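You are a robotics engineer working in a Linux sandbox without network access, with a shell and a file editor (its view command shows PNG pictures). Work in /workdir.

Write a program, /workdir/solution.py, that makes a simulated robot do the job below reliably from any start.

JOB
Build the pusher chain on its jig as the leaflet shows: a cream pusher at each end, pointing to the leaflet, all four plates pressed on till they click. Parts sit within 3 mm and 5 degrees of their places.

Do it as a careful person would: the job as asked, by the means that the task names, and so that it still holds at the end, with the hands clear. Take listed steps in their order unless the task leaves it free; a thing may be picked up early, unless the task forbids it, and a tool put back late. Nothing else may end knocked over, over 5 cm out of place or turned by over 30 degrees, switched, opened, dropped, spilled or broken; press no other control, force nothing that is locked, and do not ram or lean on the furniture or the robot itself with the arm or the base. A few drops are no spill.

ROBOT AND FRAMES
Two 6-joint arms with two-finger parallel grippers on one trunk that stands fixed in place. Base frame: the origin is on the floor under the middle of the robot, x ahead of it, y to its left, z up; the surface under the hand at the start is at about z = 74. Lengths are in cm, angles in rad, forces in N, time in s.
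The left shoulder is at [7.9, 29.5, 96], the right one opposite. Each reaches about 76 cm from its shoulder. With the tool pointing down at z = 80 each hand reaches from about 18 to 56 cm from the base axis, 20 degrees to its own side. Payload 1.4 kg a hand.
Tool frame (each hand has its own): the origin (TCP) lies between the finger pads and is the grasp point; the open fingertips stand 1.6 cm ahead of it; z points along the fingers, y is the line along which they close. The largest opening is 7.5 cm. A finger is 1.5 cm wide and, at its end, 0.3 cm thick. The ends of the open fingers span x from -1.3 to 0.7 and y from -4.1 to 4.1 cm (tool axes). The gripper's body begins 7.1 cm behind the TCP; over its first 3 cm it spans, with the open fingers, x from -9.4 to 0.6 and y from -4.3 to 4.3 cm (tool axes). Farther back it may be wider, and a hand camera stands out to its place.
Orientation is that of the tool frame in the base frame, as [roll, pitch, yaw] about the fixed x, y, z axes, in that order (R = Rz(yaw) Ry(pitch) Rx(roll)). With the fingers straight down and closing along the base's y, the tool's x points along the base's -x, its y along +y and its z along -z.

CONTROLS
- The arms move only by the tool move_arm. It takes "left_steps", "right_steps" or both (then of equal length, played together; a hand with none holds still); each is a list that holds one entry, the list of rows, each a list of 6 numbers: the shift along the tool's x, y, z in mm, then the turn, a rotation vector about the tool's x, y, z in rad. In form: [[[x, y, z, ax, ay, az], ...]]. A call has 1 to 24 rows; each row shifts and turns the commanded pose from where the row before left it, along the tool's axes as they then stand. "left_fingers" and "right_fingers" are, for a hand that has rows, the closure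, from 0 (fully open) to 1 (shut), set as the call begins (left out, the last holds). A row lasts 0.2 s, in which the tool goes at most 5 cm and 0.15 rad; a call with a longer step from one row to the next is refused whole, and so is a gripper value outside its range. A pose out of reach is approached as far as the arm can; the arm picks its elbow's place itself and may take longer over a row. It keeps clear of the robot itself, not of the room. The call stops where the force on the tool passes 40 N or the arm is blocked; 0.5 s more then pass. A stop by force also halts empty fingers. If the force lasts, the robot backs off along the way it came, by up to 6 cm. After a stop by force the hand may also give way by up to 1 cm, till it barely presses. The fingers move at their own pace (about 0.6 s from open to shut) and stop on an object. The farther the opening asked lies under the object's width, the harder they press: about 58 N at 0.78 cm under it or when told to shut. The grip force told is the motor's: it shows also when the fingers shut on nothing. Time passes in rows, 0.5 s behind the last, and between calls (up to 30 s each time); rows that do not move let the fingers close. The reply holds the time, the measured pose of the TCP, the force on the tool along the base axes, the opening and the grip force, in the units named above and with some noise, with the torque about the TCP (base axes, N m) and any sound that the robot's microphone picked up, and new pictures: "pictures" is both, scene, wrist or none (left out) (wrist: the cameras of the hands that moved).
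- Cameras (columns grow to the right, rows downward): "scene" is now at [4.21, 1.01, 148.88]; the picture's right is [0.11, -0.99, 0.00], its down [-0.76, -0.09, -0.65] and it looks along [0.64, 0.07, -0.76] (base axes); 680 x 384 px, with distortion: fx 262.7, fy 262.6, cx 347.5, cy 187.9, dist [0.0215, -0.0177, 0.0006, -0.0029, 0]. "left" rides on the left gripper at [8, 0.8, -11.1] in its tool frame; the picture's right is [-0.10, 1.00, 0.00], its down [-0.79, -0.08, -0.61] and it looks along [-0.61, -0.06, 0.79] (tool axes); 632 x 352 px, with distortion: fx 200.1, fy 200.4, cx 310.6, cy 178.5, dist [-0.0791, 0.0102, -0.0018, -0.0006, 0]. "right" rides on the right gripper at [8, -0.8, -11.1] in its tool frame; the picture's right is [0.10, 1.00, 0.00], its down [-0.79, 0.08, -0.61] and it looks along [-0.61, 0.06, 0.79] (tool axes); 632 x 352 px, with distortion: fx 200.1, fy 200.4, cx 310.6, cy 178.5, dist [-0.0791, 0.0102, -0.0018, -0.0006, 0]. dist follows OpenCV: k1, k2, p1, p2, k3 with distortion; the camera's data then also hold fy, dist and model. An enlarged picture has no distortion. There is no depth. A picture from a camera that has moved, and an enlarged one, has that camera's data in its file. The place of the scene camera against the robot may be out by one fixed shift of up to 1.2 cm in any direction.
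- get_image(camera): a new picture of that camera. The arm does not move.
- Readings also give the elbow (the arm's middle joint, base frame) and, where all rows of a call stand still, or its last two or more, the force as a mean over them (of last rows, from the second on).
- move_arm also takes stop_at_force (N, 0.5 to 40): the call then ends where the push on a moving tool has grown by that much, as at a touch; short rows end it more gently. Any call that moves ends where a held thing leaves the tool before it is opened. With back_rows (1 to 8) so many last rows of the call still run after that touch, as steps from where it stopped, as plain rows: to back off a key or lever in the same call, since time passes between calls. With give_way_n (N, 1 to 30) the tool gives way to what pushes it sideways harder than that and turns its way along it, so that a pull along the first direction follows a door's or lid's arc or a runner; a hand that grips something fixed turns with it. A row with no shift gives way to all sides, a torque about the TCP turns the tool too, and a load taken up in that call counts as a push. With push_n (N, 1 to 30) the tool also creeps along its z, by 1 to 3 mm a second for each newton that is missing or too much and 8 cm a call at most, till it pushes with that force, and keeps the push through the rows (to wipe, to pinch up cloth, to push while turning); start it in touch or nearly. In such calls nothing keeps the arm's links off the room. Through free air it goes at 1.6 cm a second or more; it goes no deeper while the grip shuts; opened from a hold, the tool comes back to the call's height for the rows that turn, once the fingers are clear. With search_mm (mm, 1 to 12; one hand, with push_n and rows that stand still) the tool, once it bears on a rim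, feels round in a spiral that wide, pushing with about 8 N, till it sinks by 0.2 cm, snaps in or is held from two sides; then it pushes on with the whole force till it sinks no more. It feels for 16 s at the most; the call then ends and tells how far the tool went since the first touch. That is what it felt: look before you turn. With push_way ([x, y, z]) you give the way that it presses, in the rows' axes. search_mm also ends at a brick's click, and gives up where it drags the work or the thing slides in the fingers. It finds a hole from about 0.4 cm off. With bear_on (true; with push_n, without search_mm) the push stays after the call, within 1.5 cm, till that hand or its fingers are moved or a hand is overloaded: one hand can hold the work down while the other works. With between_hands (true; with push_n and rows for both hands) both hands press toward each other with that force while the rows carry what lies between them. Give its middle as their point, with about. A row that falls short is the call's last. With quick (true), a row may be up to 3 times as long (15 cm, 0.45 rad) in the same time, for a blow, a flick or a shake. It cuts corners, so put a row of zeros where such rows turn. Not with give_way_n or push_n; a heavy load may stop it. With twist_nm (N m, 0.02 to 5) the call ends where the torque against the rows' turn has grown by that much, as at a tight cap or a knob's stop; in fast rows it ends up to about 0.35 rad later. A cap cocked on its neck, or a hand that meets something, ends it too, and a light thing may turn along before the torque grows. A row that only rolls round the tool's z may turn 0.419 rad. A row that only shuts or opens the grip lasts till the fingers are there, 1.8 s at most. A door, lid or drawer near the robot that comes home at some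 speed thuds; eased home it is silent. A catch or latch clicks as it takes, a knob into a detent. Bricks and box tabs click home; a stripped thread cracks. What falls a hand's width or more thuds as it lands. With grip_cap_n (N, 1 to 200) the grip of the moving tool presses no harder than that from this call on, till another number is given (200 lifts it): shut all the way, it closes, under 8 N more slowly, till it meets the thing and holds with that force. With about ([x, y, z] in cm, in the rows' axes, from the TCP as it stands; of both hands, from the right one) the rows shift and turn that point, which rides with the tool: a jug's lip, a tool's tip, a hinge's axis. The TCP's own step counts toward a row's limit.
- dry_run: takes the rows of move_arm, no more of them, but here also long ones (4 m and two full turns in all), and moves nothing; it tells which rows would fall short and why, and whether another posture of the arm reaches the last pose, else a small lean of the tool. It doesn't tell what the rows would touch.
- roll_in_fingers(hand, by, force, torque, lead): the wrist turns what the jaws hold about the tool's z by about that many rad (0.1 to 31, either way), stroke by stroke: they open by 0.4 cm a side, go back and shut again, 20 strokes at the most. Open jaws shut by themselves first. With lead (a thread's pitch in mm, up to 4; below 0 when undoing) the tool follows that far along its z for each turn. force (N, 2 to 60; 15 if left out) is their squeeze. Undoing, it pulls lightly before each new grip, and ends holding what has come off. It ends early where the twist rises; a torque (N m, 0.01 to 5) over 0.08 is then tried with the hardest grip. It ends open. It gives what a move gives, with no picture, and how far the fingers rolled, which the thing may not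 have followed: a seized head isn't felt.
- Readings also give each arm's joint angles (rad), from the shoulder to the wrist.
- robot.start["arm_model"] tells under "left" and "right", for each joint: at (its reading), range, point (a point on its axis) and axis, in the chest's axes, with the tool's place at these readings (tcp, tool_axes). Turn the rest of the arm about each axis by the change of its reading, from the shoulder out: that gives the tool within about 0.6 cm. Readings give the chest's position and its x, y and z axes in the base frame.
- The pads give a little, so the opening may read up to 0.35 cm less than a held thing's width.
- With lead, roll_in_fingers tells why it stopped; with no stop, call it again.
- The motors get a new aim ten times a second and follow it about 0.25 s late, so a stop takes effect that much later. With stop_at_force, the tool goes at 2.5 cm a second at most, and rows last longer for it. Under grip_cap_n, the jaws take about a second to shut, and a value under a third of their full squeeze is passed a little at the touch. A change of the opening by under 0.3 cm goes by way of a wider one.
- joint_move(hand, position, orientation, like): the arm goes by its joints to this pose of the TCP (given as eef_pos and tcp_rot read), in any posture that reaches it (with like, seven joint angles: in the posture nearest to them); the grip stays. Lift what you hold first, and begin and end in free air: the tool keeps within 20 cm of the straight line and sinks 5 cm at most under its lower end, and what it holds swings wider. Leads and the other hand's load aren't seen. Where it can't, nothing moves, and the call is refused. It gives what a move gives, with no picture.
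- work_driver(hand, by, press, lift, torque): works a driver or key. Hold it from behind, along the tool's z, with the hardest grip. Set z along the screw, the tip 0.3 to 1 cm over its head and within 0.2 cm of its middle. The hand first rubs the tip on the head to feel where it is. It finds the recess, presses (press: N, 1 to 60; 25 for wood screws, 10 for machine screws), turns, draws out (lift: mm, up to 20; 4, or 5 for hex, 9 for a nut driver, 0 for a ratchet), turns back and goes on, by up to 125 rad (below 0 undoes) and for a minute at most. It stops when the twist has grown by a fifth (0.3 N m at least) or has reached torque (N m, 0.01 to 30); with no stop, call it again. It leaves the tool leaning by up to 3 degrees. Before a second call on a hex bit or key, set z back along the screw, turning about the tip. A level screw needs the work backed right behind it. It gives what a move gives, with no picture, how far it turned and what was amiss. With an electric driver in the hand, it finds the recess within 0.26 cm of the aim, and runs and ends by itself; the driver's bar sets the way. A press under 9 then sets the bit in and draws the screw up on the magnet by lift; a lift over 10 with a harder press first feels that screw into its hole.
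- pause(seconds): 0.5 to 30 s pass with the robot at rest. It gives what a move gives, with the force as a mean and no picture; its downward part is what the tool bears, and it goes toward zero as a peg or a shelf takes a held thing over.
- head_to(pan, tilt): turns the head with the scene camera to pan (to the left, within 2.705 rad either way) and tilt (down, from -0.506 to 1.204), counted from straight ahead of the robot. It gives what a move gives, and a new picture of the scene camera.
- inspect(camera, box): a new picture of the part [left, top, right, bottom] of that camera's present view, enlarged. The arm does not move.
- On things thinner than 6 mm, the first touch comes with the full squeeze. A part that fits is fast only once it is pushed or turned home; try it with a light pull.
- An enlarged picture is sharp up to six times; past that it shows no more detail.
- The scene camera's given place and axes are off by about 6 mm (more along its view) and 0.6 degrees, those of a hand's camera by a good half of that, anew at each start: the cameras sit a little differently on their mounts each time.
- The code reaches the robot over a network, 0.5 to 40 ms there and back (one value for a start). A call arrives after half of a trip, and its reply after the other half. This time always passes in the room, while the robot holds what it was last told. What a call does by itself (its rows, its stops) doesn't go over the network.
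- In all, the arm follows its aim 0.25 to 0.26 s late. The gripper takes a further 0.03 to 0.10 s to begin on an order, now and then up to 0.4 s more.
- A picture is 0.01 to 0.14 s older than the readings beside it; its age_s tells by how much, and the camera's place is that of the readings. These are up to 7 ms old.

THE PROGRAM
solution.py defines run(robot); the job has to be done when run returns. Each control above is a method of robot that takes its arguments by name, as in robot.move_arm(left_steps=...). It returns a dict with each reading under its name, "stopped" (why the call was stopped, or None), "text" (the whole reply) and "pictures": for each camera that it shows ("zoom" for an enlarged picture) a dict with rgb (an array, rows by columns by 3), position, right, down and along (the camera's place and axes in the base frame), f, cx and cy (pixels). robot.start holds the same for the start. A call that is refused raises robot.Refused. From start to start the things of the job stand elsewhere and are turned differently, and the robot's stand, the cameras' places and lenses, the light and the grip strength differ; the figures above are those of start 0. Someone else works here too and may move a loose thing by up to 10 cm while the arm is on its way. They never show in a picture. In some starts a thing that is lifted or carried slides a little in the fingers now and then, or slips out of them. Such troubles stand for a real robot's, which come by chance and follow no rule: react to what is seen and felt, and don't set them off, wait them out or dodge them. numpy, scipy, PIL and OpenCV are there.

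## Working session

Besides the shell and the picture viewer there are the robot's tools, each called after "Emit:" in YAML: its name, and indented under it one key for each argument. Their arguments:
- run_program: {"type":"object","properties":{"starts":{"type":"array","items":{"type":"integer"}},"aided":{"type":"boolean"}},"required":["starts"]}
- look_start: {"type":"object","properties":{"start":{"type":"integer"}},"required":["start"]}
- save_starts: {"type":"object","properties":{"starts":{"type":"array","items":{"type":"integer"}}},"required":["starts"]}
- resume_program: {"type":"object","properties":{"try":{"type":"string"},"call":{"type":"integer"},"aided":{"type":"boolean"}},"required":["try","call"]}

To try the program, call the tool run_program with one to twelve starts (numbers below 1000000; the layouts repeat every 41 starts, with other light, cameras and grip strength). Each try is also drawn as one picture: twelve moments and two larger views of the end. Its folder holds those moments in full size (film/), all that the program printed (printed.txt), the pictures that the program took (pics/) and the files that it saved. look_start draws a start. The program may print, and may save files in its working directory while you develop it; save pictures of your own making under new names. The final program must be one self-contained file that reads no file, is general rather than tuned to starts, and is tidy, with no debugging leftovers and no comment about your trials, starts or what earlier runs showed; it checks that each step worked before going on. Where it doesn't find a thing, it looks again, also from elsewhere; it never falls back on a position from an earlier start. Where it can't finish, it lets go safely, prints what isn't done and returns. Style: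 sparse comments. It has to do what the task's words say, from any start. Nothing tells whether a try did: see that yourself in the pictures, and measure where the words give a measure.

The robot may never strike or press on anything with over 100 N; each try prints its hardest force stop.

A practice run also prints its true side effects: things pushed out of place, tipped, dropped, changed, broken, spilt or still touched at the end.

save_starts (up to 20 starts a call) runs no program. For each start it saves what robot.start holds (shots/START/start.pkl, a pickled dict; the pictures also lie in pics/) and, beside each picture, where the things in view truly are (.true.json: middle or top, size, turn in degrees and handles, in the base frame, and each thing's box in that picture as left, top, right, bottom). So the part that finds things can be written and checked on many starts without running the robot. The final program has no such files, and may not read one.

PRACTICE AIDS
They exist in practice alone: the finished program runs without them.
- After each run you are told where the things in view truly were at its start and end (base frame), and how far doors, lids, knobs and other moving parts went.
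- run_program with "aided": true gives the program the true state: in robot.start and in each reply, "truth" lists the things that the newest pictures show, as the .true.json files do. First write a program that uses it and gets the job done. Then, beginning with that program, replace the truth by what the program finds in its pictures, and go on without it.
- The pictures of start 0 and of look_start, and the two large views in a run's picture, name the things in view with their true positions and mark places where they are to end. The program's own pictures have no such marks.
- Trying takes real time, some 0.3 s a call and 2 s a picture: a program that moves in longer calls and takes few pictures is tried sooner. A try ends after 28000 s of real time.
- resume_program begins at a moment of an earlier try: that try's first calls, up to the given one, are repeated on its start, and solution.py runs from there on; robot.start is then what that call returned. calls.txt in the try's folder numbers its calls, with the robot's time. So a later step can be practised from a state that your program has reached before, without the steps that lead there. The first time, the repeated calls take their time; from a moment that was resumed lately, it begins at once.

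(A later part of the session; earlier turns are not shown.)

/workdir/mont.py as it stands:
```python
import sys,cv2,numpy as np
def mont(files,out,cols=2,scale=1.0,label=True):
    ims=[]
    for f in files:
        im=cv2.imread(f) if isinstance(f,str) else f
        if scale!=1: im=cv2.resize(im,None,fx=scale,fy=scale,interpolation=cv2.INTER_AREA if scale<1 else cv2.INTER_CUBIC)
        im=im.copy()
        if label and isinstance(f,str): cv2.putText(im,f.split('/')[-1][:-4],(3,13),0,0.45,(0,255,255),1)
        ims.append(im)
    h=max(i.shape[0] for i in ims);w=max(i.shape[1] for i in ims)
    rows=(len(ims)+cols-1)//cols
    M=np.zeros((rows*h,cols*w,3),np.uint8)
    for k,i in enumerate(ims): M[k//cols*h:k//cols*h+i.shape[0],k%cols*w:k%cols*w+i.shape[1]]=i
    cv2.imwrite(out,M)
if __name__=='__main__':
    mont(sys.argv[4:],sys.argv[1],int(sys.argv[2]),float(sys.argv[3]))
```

```bash
cd /workdir && cat src/m_work.py
```

```text
# ---------------------------------------------------------------- picking and placing

class Grip:
    """A part in a hand; H is its pose in the tool's frame."""

    def __init__(self, move):
        self.arm, self.part, self.width, self.H = move.arm, move.part, move.grasp.width, inv(move.grasp.G)
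        self.part.X = move.start @ self.H
        skew = (2.0 if self.part.kind == PLAIN else 1.4) * DEG
        self.slack = np.array([0.25, 0.05, 0.2, skew, 5 * DEG, 6 * DEG if self.width < 1 else skew])
        self.asked, self.clicks = max(self.width - 1.2, 0), self.arm.clicks

    @property
    def X(self):
        return self.arm.T @ self.H

    @property
    def holds(self):
        return self.width - 0.5 < self.arm.gap < self.width + 0.3

    def tool_for(self, X):
        return X @ inv(self.H)

    @twice
    def check(self):
        self.measure(self.arm.look(apply(self.X, MIDDLE[self.part.kind]), 7))

    def measure(self, view):
        """Finds how the part sits in the fingers, where it may have slid."""
        arm, part, X = self.arm, self.part, self.X
        if not self.holds:
            raise Setback(f"the {part.kind} is no longer between the fingers")

        def worth(found):
            jump = twist_between(self.H, inv(arm.T) @ found.X, np.zeros(3)) / self.slack
            edge_on = part.kind in (PLAIN, PUSHER) and unit(view.X[:3, 3] - found.X[:3, 3]) @ found.X[:3, 2] < 0.1
            return found.score - 0.005 * jump @ jump - edge_on

        found, R, tcp = Fit(X), np.kron(np.eye(2), arm.T[:3, :3]), arm.T[:3, 3]
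        for slack in (self.slack, self.slack * (2.8, 1.5, 2.8, 1.5, 2.8, 1.5)):
            if worth(found) < 0.7:
                again = best_fit(3, 0.7, part.shape, X, [view], R * slack ** 2 @ R.T, pivot=tcp, rounds=3, worth=worth)
                found = again if worth(again) > worth(found) + 0.02 else found
        log(f"in hand {found.score:.2f} share {found.share:.2f} gap {arm.gap} d {twist_between(self.H, inv(arm.T) @ found.X, np.zeros(3)) * [10, 10, 10, 57, 57, 57]}", view, [(part.shape, found.X)])  #DBG
        if found.score < (0.3 if part.lying else 0.5):
            raise Setback(f"the {part.kind} does not sit in the fingers as it should")
        self.H = inv(arm.T) @ found.X

    def make_sure_of_room(self, X, terrain):
        if terrain.depth(self.tool_for(X), BULK, 0.5) > 0:
            raise Setback(f"the hand has no room with the {self.part.kind} as it is held")

    def carry(self, X, terrain):
        self.make_sure_of_room(X, terrain)
        self.arm.travel(self.tool_for(X), terrain, apply(self.H, surface_points(self.part.kind)))

    def lower(self, X):
        self.arm.glide(self.tool_for(raised(X, 0.5)), 0.5)
        self.arm.servo(0.15, 0.2)
        self.arm.glide(self.tool_for(raised(X, -0.3)), 0.3, 1)

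    def let_go(self, X):
        arm = self.arm
        arm.fingers(self.width + SLACK)
        arm.grip, self.part.X, self.part.cov, self.part.checked = None, X, spread(0.25, 0.2, 3, 3), False
        arm.glide(shifted(self.tool_for(X), backward(arm.goal) * 3.5), 0.7, 1)


def approach(bench, move, seats):
    """Brings a hand over a part, and plans anew from what the hand's camera sees of it and its neighbours."""
    wanted, seen = move.goal, []
    while move.cost < np.inf:
        bench.focus = move.part
        bench.park(but=move.arm)
        move.arm.travel(shifted(move.start, backward(move.start) * 4.5), bench.terrain(), opening=move.grasp.span + SLACK)
        if move.part in seen:
            return move
        seen.append(move.part)
        bench.confirm(move.arm, move.part)
        bench.check_neighbours(move.arm, move.part)
        move = best_move(bench, wanted, seats)
    bench.focus = wanted
    raise Setback(f"no hand can get at one {wanted.kind}")


def pick(bench, move):
    arm, part, back, clicks = move.arm, move.part, backward(move.start), move.arm.clicks
    arm.servo(0.15, 0.4)
    arm.glide(shifted(move.start, back * 1.8))
    arm.servo(0.1, 0.3)
    bench.confirm(arm, part)
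    T, terrain = move.start, bench.terrain(part)
    depth = terrain.depth(T, finger_points(move.grasp.span + SLACK), -0.1)
    if depth > 0.8 or terrain.depth(T, BULK, 0.5) > -0.2:
        raise Setback(f"the hand has no room for the {part.kind} as it lies")
    touches = depth > -0.05
    arm.glide(shifted(T, back * 0.7), 0.5)
    arm.servo(0.08, 0.2)
    arm.glide(raised(T, -0.1 if touches else 0), 0.4)
    arm.servo(0.08, 0.08, tries=5 if touches else 8)
    miss = arm.T[:3, 3] - T[:3, 3]
    most = 0.6 if part.failures > 1 else 0.42
    if miss[2] > most or abs(miss @ T[:3, 1]) > most or np.linalg.norm(miss[:2]) > 0.7:
        log(f"blocked {miss * 10}")  #DBG
        raise Setback(f"the fingers do not get round the {part.kind}")
    arm.grip = grip = Grip(move)
    arm.fingers(grip.asked)
    log(f"shut gap {arm.gap} for {grip.width} touches {touches} miss {twist_between(T, arm.T) * [10, 10, 10, 57, 57, 57]} F {arm.force}")  #DBG
    if not grip.holds or arm.clicks > clicks:
        arm.fingers(move.grasp.span + SLACK)
        arm.grip = None
        raise Setback(f"the fingers have missed the {part.kind}")
    arm.glide(shifted(T, back * (4.5 if astray(bench, part) else 2.5)), 0.6, 1)
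    grip.check()
    return grip


def set_down(bench, grip, X):
    grip.carry(raised(X, 2.0), bench.terrain(grip.part))
    grip.arm.servo(0.2, 0.4)
    grip.check()
    grip.make_sure_of_room(X, bench.terrain(grip.part))
    grip.lower(X)
    grip.let_go(X)


def slide(bench, move):
    """Draws a part along under the shut fingertips; where it ends up is then looked for anew."""
    arm, T, end = move.arm, move.start, move.X @ move.grasp.G
    bench.mishaps.append(copy.copy(move.part))
    bench.surveyed = None
    arm.glide(raised(T, 0.5), 0.7, opening=0)
    arm.servo(0.1, 0.15)
    arm.glide(raised(T, -0.4), 0.3, 1)
    lead = arm.lead
    arm.bear_down(2)
    log(f"slide from {twist_between(T, arm.T) * [10, 10, 10, 57, 57, 57]} F {arm.force}")  #DBG
    arm.glide(raised(end, -0.4), 0.25, 1)
    arm.servo(0.3, np.inf, np.inf, 5)
    log(f"slide to {twist_between(end, arm.T) * [10, 10, 10, 57, 57, 57]} F {arm.force}")  #DBG
    arm.lead = lead
    arm.glide(raised(end, 3.5), 0.5, 1)


def site_shape(bench):
    shape = Shape(0.15)
    shape.add(FIXTURE, np.eye(4))
    for part in bench.parts:
        if part.seat:
            shape.add(part.shape, part.seat.pose(), thin=3)
    return shape


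def sight_jig(bench, view, jig, seat, slack, part, X):
    """The jig's pose as this arm sees it near the seat, with the part at X in the way."""
    pivot, shape = apply(jig, (seat.x, 0, FLOOR + 1)), site_shape(bench)
    others = [(part.shape, X), *things(p for p in bench.loose() if p is not part)]
    found = best_fit(3, 0.65, shape, jig, [view], slack, others, pivot)
    log(f"jig {found.score:.2f} n {found.count} d {twist_between(jig, found.X, pivot) * [10, 10, 10, 57, 57, 57]}", view, [(shape, found.X)], others)  #DBG
    if found.score < 0.35:
        raise Setback("the hand's camera does not make out the jig")
    return found.X


@twice
def sight_both(bench, grip, seat, jig, slack):
    view = grip.arm.look(apply(jig, (seat.x, 0, seat.entry)), 10)
    grip.measure(view)
    return sight_jig(bench, view, jig, seat, slack, grip.part, grip.X)


def line_up(bench, grip, seat, turn, jig):
    """Holds the part just over its seat, and returns the jig's pose as the arm sees it there."""
    arm = grip.arm
    for height, slack in ((2.2, spread(0.25, 0.25, 0.3, 0.4)), (0.6, spread(0.08, 0.08, 0.15, 0.2))):
        arm.glide(grip.tool_for(jig @ seat.pose(seat.entry + height, turn)), 0.6)
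        arm.servo(0.15, 0.2)
        jig = sight_both(bench, grip, seat, jig, slack)
        grip.make_sure_of_room(bench.jig @ seat.pose(seat.release, turn), bench.terrain(grip.part))
    arm.glide(grip.tool_for(jig @ seat.pose(seat.entry + 0.17, turn)), 0.3)
    for _ in range(3):
        arm.servo(0.15, 0.12)
        arm.trim(grip.H[:3, 3], 0.016 if seat.kind == PIN else 0.028)
        if arm.caught or grip.X[2, 3] - TABLE < seat.entry + 0.5:
            break
    return jig


def slide_down(grip, seat, turn, jig, retry):
    """Works an inner link past the shoulders of its pins, bearing on them lightly, and tells whether it is down."""
    def lower(z, wiggle=False):
        nudge = RNG.uniform(-1, 1, 6) * (0.1, 0.1, 0, 0, 0, 0.02) * wiggle
        grip.arm.glide(grip.tool_for(moved(jig @ seat.pose(z, turn), nudge)), 0.35)
        state(grip, jig, seat, turn, f"down {z - seat.z:.2f}")  #DBG
        return seat.misfit(jig, grip.X)

    for depth in np.r_[np.arange(-0.3, 0.4, 0.2), np.arange(0.5, 1.45, 0.1)]:
        aside, proud = lower(FLOOR + SHOULDER - depth, depth > (0 if retry else 0.55))
        if aside > 0.35 or proud < 1.4:
            break
        grip.arm.trim(grip.H[:3, 3], 0.025, 5)
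    if aside > 0.35 or proud > 1.65:
        return False
    if lower(seat.z - 0.1)[1] > 0.3:
        lower(seat.z - 0.6)
    return lower(seat.z - 0.1)[1] < 0.8


def insert(bench, grip, seat, X):
    """Lets the part go into its seat; returns the jig's pose as the arm sees it."""
    arm, jig, turn = grip.arm, bench.jig, 0 if (inv(bench.jig) @ X)[0, 0] > 0 else np.pi
    grip.carry(jig @ seat.pose(seat.entry + 2.2, turn), bench.terrain(grip.part))
    for retry in range(4):
        jig = line_up(bench, grip, seat, turn, jig)
        state(grip, jig, seat, turn, "over")  #DBG
        if seat.kind == INNER:
            ready = slide_down(grip, seat, turn, jig, retry)
        else:
            ready = arm.caught or seat.misfit(jig, grip.X)[0] < 0.1
        if ready:
            grip.let_go(jig @ seat.pose(seat.release, turn))
            return jig
    raise Setback(f"the {seat.kind} does not go into its place")


@twice
def examine(bench, arm, part, seat, jig):
    """Finds a part that has been let go at its seat; returns how well it matches, and the jig's pose as the arm sees it."""
    view = arm.look(apply(jig, (seat.x, 0, seat.entry)), 9)
    jig = sight_jig(bench, view, jig, seat, spread(0.1, 0.1, 0.15, 0.2), part, part.X)
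    others, slack = [(site_shape(bench), raised(jig, -0.15))], spread(0.15, 0.2, {PIN: 4, INNER: 0.7}.get(part.kind, 2), 2)
    found = best_fit(3, 0.75, part.shape, part.X, [view], slack, others, part.middle, rounds=3)
    D = inv(jig @ seat.pose()) @ found.X  #DBG
    log(f"examine {found.score:.2f} {D[:3, 3] * 10} rot {rotvec(D[:3, :3] @ rz(0 if D[0, 0] > 0 else np.pi)) / DEG}", view, [(part.shape, found.X)], others)  #DBG
    if found.score < 0.35:
        raise Setback(f"the {part.kind} is not where it was let go")
    part.X = found.X
    return found.score, jig


def pressing_pose(bench, arm, part, seat):
    """The shut fingertips' pose on top of a plate, in the jig's frame."""
    top, terrain = BAR_TOP if part.kind == PUSHER else PLATE, bench.terrain(part)
    ways = list(itertools.product(np.arange(4) * 90 * DEG, PITCHES))
    local = seat.pose(seat.release) @ np.array([hold((0, 0, top), closing, pitch, top) for closing, pitch in ways])
    poses = bench.jig @ local
    cost = reach_cost(arm, poses) + [(pitch / 0.5) ** 2 for _, pitch in ways]
    cost[(terrain.depth(poses, BULK, 1.0) > -0.7) | (terrain.depth(poses, finger_points(0.0), 0.2) > -0.1)] = np.inf
    if cost.min() == np.inf:
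        raise Setback(f"the fingertips cannot get at the {part.kind}")
    return local[np.argmin(cost)]


def press(bench, arm, part, seat, jig):
    """Presses a plate with the shut fingertips, ever harder, until it has clicked; False if it is not on its pins."""
    local, clicks = pressing_pose(bench, arm, part, seat), arm.clicks
    arm.travel(raised(jig @ local, 2.5), bench.terrain(), opening=0)
    arm.servo(0.2, 0.3)
    score, jig = examine(bench, arm, part, seat, jig)
    if score > 0.7 and not seat.takes(jig, part.X):
        return False
    T = jig @ local
    arm.glide(raised(T, 0.4), 0.5)
    arm.servo(0.08, 0.15)
    arm.glide(raised(T, -0.4), 0.3, 1)
    lead = arm.lead
    for force in range(4, 25, 4):
        if T[2, 3] - arm.T[2, 3] > 0.6 + 0.02 * force:
            break
        arm.bear_down(4)
        log(f"   force {force} off {jig[:3, :3].T @ (arm.T[:3, 3] - T[:3, 3]) * 10} F {arm.force} clicks {arm.clicks}")  #DBG
        if arm.clicks > clicks and force >= 8:
            break
    arm.lead = lead
    arm.glide(raised(T, 0.5), 0.3)
    arm.glide(raised(T, 3.5), 1.0, 1)
    if not bench.spare_clicks():
        raise Setback(f"the {part.kind} has not clicked")
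    return True


def seat_part(bench, arm, part, seat, X):
    """Puts a part in its seat, unless it lies there already, and makes sure that it is home."""
    home, plate, clicks = False, part.kind in (PLAIN, PUSHER), arm.clicks
    try:
        jig = insert(bench, arm.grip, seat, X) if arm.grip else bench.jig
        if plate:
            home = arm.clicks > clicks or press(bench, arm, part, seat, jig)
        else:
            jig = examine(bench, arm, part, seat, jig)[1]
            home = seat.takes(jig, part.X)
    finally:
        if home or (plate and arm.clicks > clicks):
            part.seat, part.X = seat, bench.jig @ seat.pose()
        if not part.seat: log("NOT SEATED")  #DBG
    part.failures += not part.seat
```

```bash
cd /workdir && grep -v "trim\|learn\|  down" runs/030_start298/log.txt | cut -c1-200 | sed -n '/^\[83\]/,/^\[104\]/p'; python mont.py /tmp/m.png 3 0.8 runs/030_start298/v08[3-9].jpg runs/030_start298/v09[01].jpg
```

```text
[83] locate inner link [0.61] ends 0.71 face 0.90 share 1.00 tilt 0.0 z 74.14 d [-1.07  0.59  0.27 -0.15 -0.43  0.15]
== inner link [ 49.32 -20.43] right w1.8/1.8 pitch 7 to [43.73 -9.57 74.  ] cost 5.2
   servo 2 [ 0.19 -1.12 -2.93 -0.08  0.23 -0.31]
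   servo 7 [-0.04 -0.14 -9.83 -0.37  0.15  0.34]
[84] locate inner link [0.45] ends 0.61 face 0.57 share 0.95 tilt 0.4 z 73.67 d [-2.03 -1.03 -4.72 -0.07  0.39 -0.01]
STOP stopped in row 4 (right hand): the arm was blocked; the commanded pose is now the measured one [ 0.22  1.    1.1   1.06  1.51 -0.51] []
Setback: the right arm fell short: stopped in row 4 (right hand): the arm was blocked; the commanded pose is now the measured one
   pusher plate [0.95 0.94] next 0.52
   inner link [0.89 0.86 0.79 0.79] next 0.72
   plain plate [0.91 0.87] next 0.7

  part pusher plate [47.38 29.14 73.97] tilt 0 score 0.95
  part pusher plate [51.66 32.25 74.02] tilt 0 score 0.94
  part inner link [ 47.43 -21.84  76.  ] tilt 0 score 0.79
  part plain plate [47.26 -6.07 74.48] tilt 32 score 0.91
  part plain plate [40.81 26.78 74.91] tilt 20 score 0.87
[85] locate inner link [0.9] ends 0.93 face 1.00 share 1.00 tilt 0.4 z 75.94 d [ 0.58 -0.68 -0.68  0.08  0.36 -0.11]
== inner link [ 47.49 -21.91] right w1.8/1.8 pitch 0 to [41.91 -9.24 74.  ] cost 5.2
   servo 1 [-0.09 -0.43  0.59 -0.11  0.08 -0.37]
   servo 0 [-0.56 -0.38 -1.45 -0.12  0.16 -0.32]
[86] locate inner link [0.89] ends 0.94 face 0.87 share 1.00 tilt 0.4 z 75.90 d [ 0.24  0.24 -0.38  0.12 -0.15  0.08]
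   servo 7 [ 1.63 -0.2  -0.37 -0.13 -0.24  0.16]
   servo 4 [ 0.16 -0.51  0.31 -0.07 -0.3   0.21]
shut gap 1.67 for 1.8 touches False miss [-0.02  0.52 -0.16  0.07  0.31 -0.22] F [ 0.36 -0.04 -0.18]
[87] in hand 0.80 share 0.75 gap 1.67 d [-0.78  0.   -0.29 -0.28 -0.2  -0.24]
   servo 0 [ 1.74 -0.19 -1.   -0.15  0.18  0.07]
[88] in hand 0.81 share 0.75 gap 1.67 d [-0.03 -0.02  0.05 -0.11 -0.04  0.04]
   servo 2 [ 0.82 -0.18  0.37 -0.01 -0.18 -0.29]
[89] locate inner link [0.77] ends 0.62 face 1.00 share 1.00 tilt 0.5 z 74.08 d [ 3.22 -2.15  0.82  0.52  0.12  0.71]
[90] locate plain plate [0.74] ends 1.00 face 1.00 share 0.82 tilt 55.0 z 74.27 d [-0.82  6.98 -2.11 22.79  0.89 -1.75]
== inner link [42.23 -9.46] left w5.4/5.4 pitch 29 to 7.2 cost 3.6
   servo 2 [-0.98  0.37  2.24 -0.19  0.07 -0.07]
   servo 0 [-0.3  -0.08 -0.64 -0.19 -0.13 -0.32]
[91] locate inner link [0.75] ends 0.55 face 1.00 share 1.00 tilt 0.6 z 74.05 d [-0.68 -0.04 -0.3   0.11 -0.09 -0.03]
   servo 0 [-0.42 -0.53  0.97 -0.24 -0.36 -0.31]
   servo 7 [ 0.26  0.18 -0.85 -0.27 -0.05 -0.2 ]
shut gap 5.13 for 5.4 touches False miss [ 0.02 -0.19  0.45  0.31 -0.08 -0.02] F [-0.12 -0.07  0.37]
[92] in hand 0.80 share 0.87 gap 5.13 d [-0.22 -0.09  0.41  0.29 -0.07 -0.19]
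   servo 3 [-0.46  1.43 -0.87 -0.22 -0.15 -0.09]
[93] in hand 0.81 share 0.87 gap 5.13 d [ 0.3   0.02 -0.54 -0.17  0.58 -0.11]
[94] jig 0.48 n 543 d [ 1.08  0.05  0.65  0.09 -0.11 -0.01]
   servo 1 [-1.36  0.58  0.49  0.08  0.09 -0.24]
[95] in hand 0.81 share 0.87 gap 5.13 d [-0.02  0.01  0.08  0.16 -0.05  0.1 ]
[96] jig 0.51 n 540 d [-0.18  0.34  0.17  0.02  0.22 -0.06]
   servo 3 [ 0.4  -1.01  0.8  -0.34 -0.19 -0.12]
  over: at [-0.19  0.27 28.12] rot [-0.16  0.32  0.09] F [-5.   4.   0.4] gap 5.13
[97] jig 0.48 n 376 d [-1.25 -0.27  1.3   0.17  0.03  0.23]
[98] examine 0.60 [-0.01  0.71  0.22] rot [-0.26  0.37  0.25]
   pusher plate [0.95 0.94] next 0.51
   plain plate [0.9  0.87] next 0.5

  part pusher plate [47.37 29.13 74.  ] tilt 0 score 0.95
  part pusher plate [51.66 32.25 74.02] tilt 0 score 0.94
  part plain plate [47.26 -6.07 74.48] tilt 32 score 0.90
  part plain plate [40.81 26.78 74.91] tilt 20 score 0.87
[99] locate plain plate [0.98] ends 0.97 face 1.00 share 1.00 tilt 19.6 z 74.94 d [-2.87 -1.34  0.28  0.67  1.17  0.15]
== plain plate [40.52 26.65] left w5.4/5.4 pitch 35 to -3.6 cost 3.9
   servo 2 [ 0.23 -0.17  2.18  0.24  0.15 -0.24]
   servo 2 [ 0.15 -0.03  0.56  0.01  0.15 -0.12]
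[100] locate plain plate [0.95] ends 0.93 face 1.00 share 1.00 tilt 19.6 z 74.91 d [-1.19 -0.17 -0.27 -0.06 -0.11  0.08]
   servo 1 [ 0.01  0.05  1.17  0.12  0.12 -0.13]
   servo 4 [-1.82 -0.93 -3.55  0.22  0.57 -0.68]
shut gap 5.1 for 5.4 touches True miss [ 3.68  2.33  0.63  0.31 -1.13  0.29] F [-4.02  3.13 13.25]
[101] in hand 0.95 share 0.94 gap 5.1 d [ 2.52 -0.35 -0.21 -0.73  1.78  1.39]
   servo 2 [ 0.4   0.31 -0.71  0.18  0.2   0.13]
[102] in hand 0.94 share 0.94 gap 5.1 d [ 0.19 -0.04 -0.29 -0.24 -0.07 -0.14]
[103] jig 0.54 n 577 d [ 0.17  0.17  1.49 -0.03 -0.1   0.34]
   servo 2 [ 0.07 -0.3   0.15 -0.02  0.27  0.1 ]
[104] in hand 0.94 share 0.94 gap 5.1 d [-0.   -0.01  0.04  0.09 -0.21  0.04]
```

View /tmp/m.png

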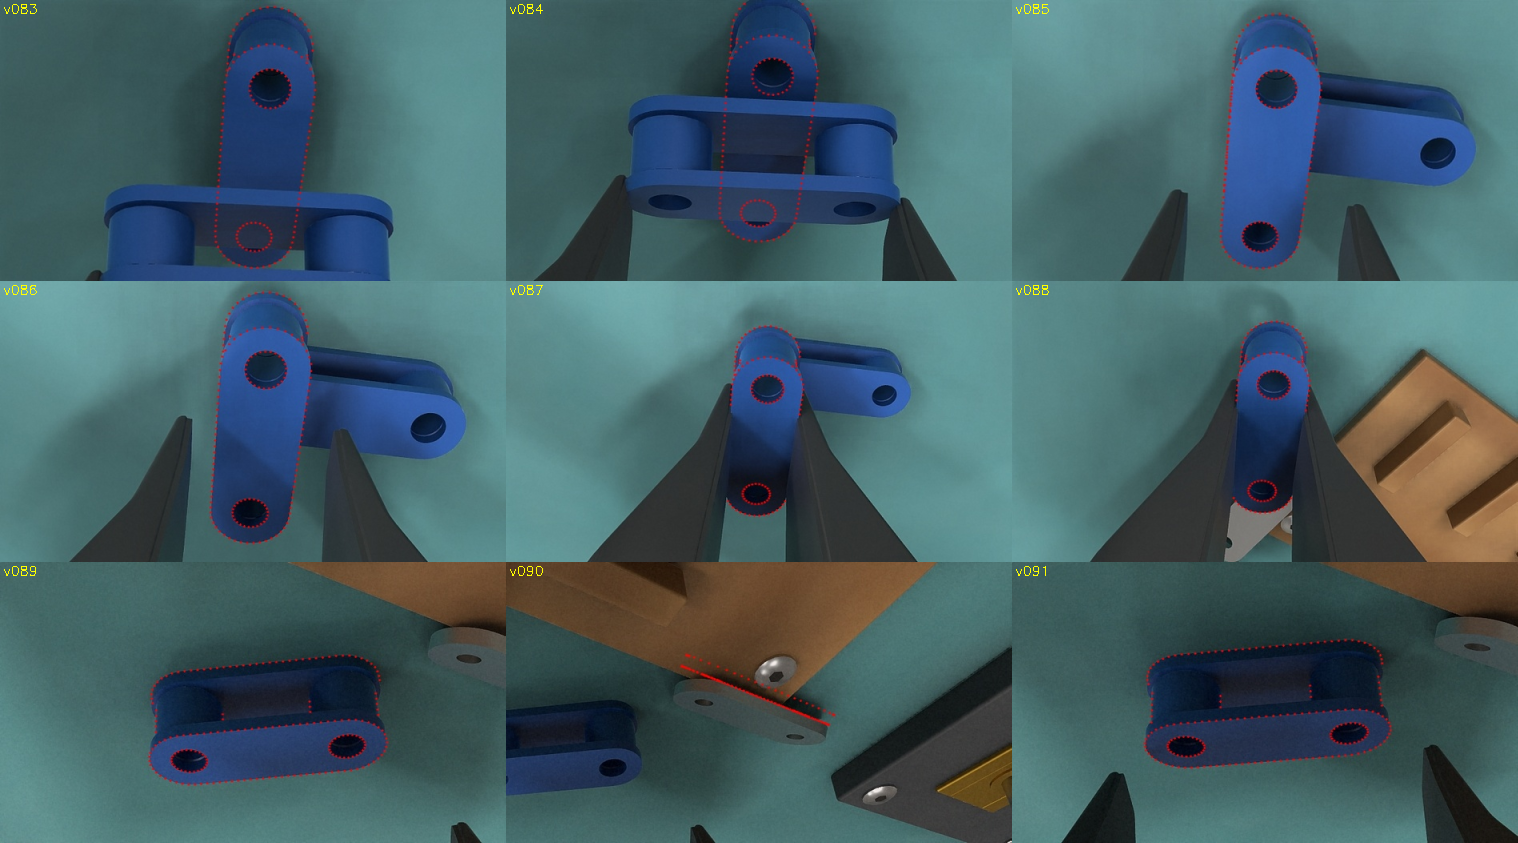

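```bash
cd /workdir && cut -c1-200 runs/030_start298/log.txt | sed -n '/^\[79\]/,/^\[84\]/p'; python mont.py /tmp/m.png 2 1.0 runs/030_start298/v07[69].jpg runs/030_start298/v08[12].jpg; cat src/h_arm.py
```

```text
[79] in hand 0.83 share 0.88 gap 5.1 d [-0.    0.06  0.02  0.    0.29  0.02]
[80] jig 0.68 n 360 d [ 1.28  0.49  0.87  0.07 -0.04 -0.02]
   servo 3 [ 0.16  0.88  1.05 -0.2  -0.35 -0.13]
   trim 2 [ 0.11  0.16 -0.22]
   servo 0 [-0.    0.33  0.25 -0.37 -0.26 -0.22]
   trim 0 [ 0.11  0.16 -0.22]
   servo 0 [-0.    0.33  0.25 -0.37 -0.26 -0.22]
   trim 0 [ 0.11  0.16 -0.22]
  over: at [ 0.16 -0.11 26.53] rot [-0.27  0.37  0.23] F [ 2.7  1.4 -1. ] gap 5.1
  down 2.15: at [-1.42  2.34 25.85] rot [0.38 0.79 0.22] F [-1.9 -1.5  2.4] gap 5.1
   trim 4 [0.33 0.09 0.01]
  down 1.95: at [ 0.87 -1.54 17.62] rot [-0.74  0.23  0.01] F [-6.5 -4.5  0.8] gap 5.1
   trim 4 [ 0.23 -0.18  0.21]
  down 1.75: at [-0.25 -0.1  18.81] rot [-0.4  0.6 -0.2] F [0.5 0.8 1.5] gap 5.1
   trim 1 [0.01 0.02 0.21]
  down 1.55: at [-0.02  0.2  17.68] rot [-0.3   0.54 -0.23] F [-0.4 -0.8  2.1] gap 5.1
   trim 0 [-0.23 -0.03  0.23]
  down 1.35: at [-0.01  0.2  17.65] rot [-0.3   0.54 -0.22] F [-0.2  0.1  2.7] gap 5.1
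   trim 0 [-0.24 -0.03  0.23]
  down 1.25: at [ 0.55 -0.17 17.26] rot [-0.16  0.38  0.12] F [0.1 1.1 4.1] gap 5.1
   trim 4 [ 0.37  0.61 -0.04]
  down 1.15: at [ 0.38 -0.13 17.08] rot [-0.25  0.21  0.51] F [0.7 1.7 3.7] gap 5.1
   trim 0 [ 0.22  0.15 -0.12]
  down 1.05: at [ 1.69  0.15 16.36] rot [-0.14 -0.03  0.14] F [-2.6  0.1  5.2] gap 5.1
   trim 4 [-0.35  0.87  0.01]
  down 0.95: at [ 1.31  0.2  16.44] rot [-0.25  0.18 -0.3 ] F [-5.9 -2.6  6.5] gap 5.1
   trim 4 [0.25 0.4  0.13]
  down 0.85: at [ 1.31 -0.3  15.7 ] rot [-0.37  0.23 -0.33] F [-7.7 -3.1  7.4] gap 5.1
   trim 4 [1.38 1.44 0.16]
  down 0.75: at [ 0.21 -0.81 -0.63] rot [-0.5   0.47 -0.44] F [-0.3  0.   1.2] gap 5.1
  down -0.10: at [ 0.05 -0.63 -1.08] rot [-0.53  0.28  0.01] F [-5.4 -3.5  9.1] gap 5.1
  down -0.10: at [ 0.05 -0.63 -1.08] rot [-0.53  0.28  0.01] F [-6.02 -2.83  8.24] gap 5.1
[81] jig 0.60 n 256 d [ 0.54 -0.68 -1.48 -0.04  0.06 -0.04]
[82] examine 0.67 [ 0.04 -0.67  0.86] rot [ 0.25 -0.45 -0.29]
[83] locate inner link [0.61] ends 0.71 face 0.90 share 1.00 tilt 0.0 z 74.14 d [-1.07  0.59  0.27 -0.15 -0.43  0.15]
== inner link [ 49.32 -20.43] right w1.8/1.8 pitch 7 to [43.73 -9.57 74.  ] cost 5.2
   servo 2 [ 0.19 -1.12 -2.93 -0.08  0.23 -0.31]
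   servo 7 [-0.04 -0.14 -9.83 -0.37  0.15  0.34]
[84] locate inner link [0.45] ends 0.61 face 0.57 share 0.95 tilt 0.4 z 73.67 d [-2.03 -1.03 -4.72 -0.07  0.39 -0.01]


# ---------------------------------------------------------------- driving an arm

OPEN = 7.5
DEAD_BAND = np.array([0.0052, 0.011, 0.003, 0.002, 0.003, 0.003])
STIFFNESS = np.array([80, 80, 80, 10, 10, 10]) * 100  # N cm per rad


class Setback(Exception):
    """A step did not work out."""


def twice(look):
    """Gives a look that ends in a setback a second chance."""
    @functools.wraps(look)
    def again(*args):
        with contextlib.suppress(Setback):
            return look(*args)
        print("   AGAIN", look.__name__)  #DBG
        return look(*args)
    return again


class Arm:
    """One arm. T is where its tool truly is, goal where it should be; the command leads the goal by lead."""

    def __init__(self, robot, side):
        self.robot, self.side, self.cal = robot, side, Calibration(side)
        self.frame = View(robot.start["pictures"][side])
        self.q, self.play, self.drag, self.lead = np.zeros((4, 6))
        self.clicks, self.grip, self.white = 0, None, 1.0
        self.note(robot.start)
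        self.play, self.aim = np.zeros(6), self.q
        self.goal, self.parked = self.T, False

    @property
    def T(self):
        return self.cal.hand(self.q, self.play)

    @property
    def caught(self):
        """Whether the held part has clicked home."""
        return self.grip is not None and self.clicks > self.grip.clicks

    def note(self, reply):
        angles = Rotation.from_euler("xyz", reply[self.side + "_tcp_rot"]).as_matrix()
        q = joints_for(self.side, pose(reply[self.side + "_eef_pos"], angles))
        self.play = np.clip(self.play + (q - self.q) / np.maximum(BACKLASH, 1e-3), -1, 1)
        self.q, self.gap = q, reply[self.side + "_finger_gap"]
        self.clicks += any(word in str(reply.get("heard")) for word in ("snap", "click"))
        self.force = np.array(reply.get(self.side + "_mean force", reply[self.side + "_wrist_force"]))  #DBG
        if reply.get("heard"): print("   HEARD", reply["heard"])  #DBG

    def call(self, control, **arguments):
        try:
            reply = control(**arguments)
        except self.robot.Refused as refusal:
            raise Setback(f"the robot refused a call: {refusal}")
        if self.side + "_eef_pos" in reply:
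            self.note(reply)
        return reply

    def send(self, aims, still=0, opening=None):
        """Plays the commanded joint angles as rows; a stop raises Setback."""
        rows, before, last = [], self.q - BACKLASH * self.play, self.aim
        for aim in aims:
            step = inv(forward(self.side, last)) @ forward(self.side, aim)
            pieces = int(max(np.linalg.norm(step[:3, 3]) / 4.0, np.linalg.norm(rotvec(step[:3, :3])) / 0.12)) + 1
            poses = [forward(self.side, q) for q in np.linspace(last, aim, pieces + 1)]
            for A, B in zip(poses, poses[1:]):
                step = inv(A) @ B
                rows.append([*map(float, step[:3, 3] * 10), *map(float, rotvec(step[:3, :3]))])
            last = aim
        rows += [[0.0] * 6] * still
        fingers = {} if opening is None else {self.side + "_fingers": float(np.clip(1 - opening / OPEN, 0, 1))}
        self.parked = False
        for i in range(0, len(rows), 24):
            reply = self.call(self.robot.move_arm, **{self.side + "_steps": [rows[i:i + 24]]}, **fingers)
            if reply["stopped"] or "out of reach" in reply["text"] or "would meet" in reply["text"]:
                self.aim, self.goal, self.lead, self.drag = self.q, self.T, np.zeros(6), np.zeros(6)
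                print("STOP", reply["stopped"], self.q, [l[-110:] for l in reply["text"].splitlines() if "reach" in l])  #DBG
                raise Setback(f"the {self.side} arm fell short: {reply['stopped'] or 'out of reach'}")
        went = self.q - BACKLASH * self.play - before
        taken_up = self.drag + (last - self.aim - went) / DEAD_BAND
        self.drag = np.where(np.abs(went) > 0.006, np.sign(went), taken_up).clip(-1, 1)
        self.aim = last

    def follow(self, path, still=0, opening=None):
        """Moves along joint angles, taking up the dead band of each joint that turns back."""
        aims, last, drag = [], self.aim, self.drag
        for q in path:
            step = q + self.lead - last
            way = np.sign(step) * (np.abs(step) > 0.0012)
            self.lead = self.lead + way * np.maximum(0.7 - way * drag, 0) * DEAD_BAND
            drag = (drag + (q + self.lead - last) / DEAD_BAND).clip(-1, 1)
            last = q + self.lead
            aims.append(last)
        self.send(aims, still, opening)

    def glide(self, goal, pace=1.5, still=0, opening=None):
        """A straight line to the goal, at so many cm a row."""
        start, twist = self.goal, twist_between(self.goal, goal)
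        n = int(max(np.linalg.norm(twist[:3]) / pace, np.linalg.norm(twist[3:]) / 0.08)) + 1
        path = [self.cal.joints(moved(start, twist * (k + 1) / n)) for k in range(n)]
        if leeway(np.array(path)).min() < -0.01:
            raise Setback(f"the {self.side} arm cannot reach that")
        self.goal = goal
        self.follow(path, still, opening)

    def servo(self, across=0.05, height=0.15, turn=0.6 * DEG, tries=8):
        """Works the tool toward its goal."""
        for _ in range(tries):
            miss = twist_between(self.T, self.goal)
            over = np.r_[[np.linalg.norm(miss[:2]) > across] * 2, abs(miss[2]) > height, np.abs(miss[3:]) > turn]
            if self.caught or not over.any():
                break
            step = (miss * np.where(over, 0.75, 0.25)).clip(-1, 1)
            self.lead = self.lead + self.cal.joints(moved(self.goal, step)) - self.cal.joints(self.goal)
            self.follow([self.cal.joints(self.goal)])
        print("   servo", _, twist_between(self.T, self.goal) * [10, 10, 10, 57, 57, 57])  #DBG

    def trim(self, point, across, tries=36):
        """Brings a point that rides on the tool right over its goal, by the wrist's finer steps alone."""
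        for k in range(tries):
            miss = twist_between(self.T, self.goal, apply(self.T, point))[[0, 1, 5]]
            if self.caught or np.abs(miss * (1, 1, 3)).max() < across + 0.001 * k:
                break
            X, points, axes = chain(self.side, self.q)
            slopes = np.c_[np.cross(axes, apply(X, point) - points)[:, :2], axes[:, 2]][3:].T
            step = np.linalg.solve(slopes, miss).clip(-0.012, 0.012)
            matters = np.abs(step) * np.linalg.norm(slopes * [[1], [1], [3]], axis=0) > 0.6 * across
            self.lead = self.lead + np.r_[0, 0, 0, 0.7 * step * matters]
            self.follow([self.cal.joints(self.goal)])
        print("   trim", k, miss * [10, 10, 57])  #DBG

    def bear_down(self, force):
        """Adds so many newtons to the push of the fingertips, by the joints' spring, so that they do not slide."""
        X, points, axes = chain(self.side, self.q)
        self.lead = self.lead - force * np.cross(axes, apply(X, (0, 0, TIP)) - points)[:, 2] / STIFFNESS
        self.send(np.linspace(self.aim, self.cal.joints(self.goal) + self.lead, 4)[1:], 2)

    def fingers(self, opening):
        self.send([], 4, opening)

    def route(self, goal, terrain, load):
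        """Joint angles from here to the goal, no higher over the terrain than is needed."""
        start = self.goal
        ends = self.cal.joints(start), self.cal.joints(goal)
        n = int(max(distance(start, goal) / 2.0, np.abs(ends[1] - ends[0]).max() / 0.06)) + 2
        poses = np.array([self.cal.hand(q) for q in np.linspace(*ends, n + 1)])
        poses[:, 2, 3] = np.linspace(start[2, 3], goal[2, 3], n + 1)
        lift = np.maximum(terrain.depth(poses, np.r_[finger_points(round(self.gap, 1)), load], 1.5) + 1.3,
                          terrain.depth(poses, BULK, 2.0) + 1.5).clip(0)
        apart = np.abs(np.arange(n + 1) - np.arange(n + 1)[:, None])
        lift = (lift - np.maximum(apart - 1, 0) * 0.8).max(1)
        lifted = [raised(X, h) for X, h in zip(poses, lift)]
        rise = [raised(start, h) for h in np.arange(1.5, lift[0], 1.5)]
        fall = [raised(goal, h) for h in np.arange(0, lift[-1], 1.5)][::-1]
        return [self.within_reach(X) for X in rise + lifted + fall]

    def within_reach(self, X):
        """Joint angles for a pose, which is drawn in toward the shoulder if it is too far out."""
        inward = unit((shoulder(self.side) - X[:3, 3]) * (1, 1, 0))
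        for way in np.arange(0, 15, 0.3):
            q = self.cal.joints(shifted(X, inward * way))
            if q[2] > LOWEST[2]:
                break
        return q.clip(LOWEST, HIGHEST)

    def travel(self, goal, terrain, load=np.zeros((0, 3)), opening=None):
        if leeway(self.cal.joints(goal)) < 0:
            raise Setback(f"the {self.side} arm cannot reach that")
        path = self.route(goal, terrain, load)
        self.goal, self.lead = goal, self.drag * DEAD_BAND
        self.follow(path, 1, opening)
        if np.abs(self.aim - self.q).max() > 0.045:
            self.aim = self.q + self.drag * DEAD_BAND
            self.lead = self.aim - self.cal.joints(goal)

    def camera(self, values=None):
        return self.cal.hand(self.q, self.play, values) @ self.cal.lens(values)

    def look(self, point=None, half=None):
        """A picture: the whole view, or so many cm to either side of a point."""
        if point is None:
            picture = self.call(self.robot.get_image, camera=self.side)["pictures"][self.side]
        else:
            self.frame.X = self.camera()
            wide = min(half * self.frame.scale(point) / self.frame.size[0], 0.5) * self.frame.size
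            middle = self.frame.project(point)[0].clip(wide, self.frame.size - wide)
            box = [int(v) for v in (*(middle - wide), *(middle + wide))]
            picture = self.call(self.robot.inspect, camera=self.side, box=box)["pictures"]["zoom"]
        view = View(picture, self.camera(), self.white)
        view.blockers = [(gripper(round(self.gap, 1)), inv(self.cal.lens()))]
        return view
```

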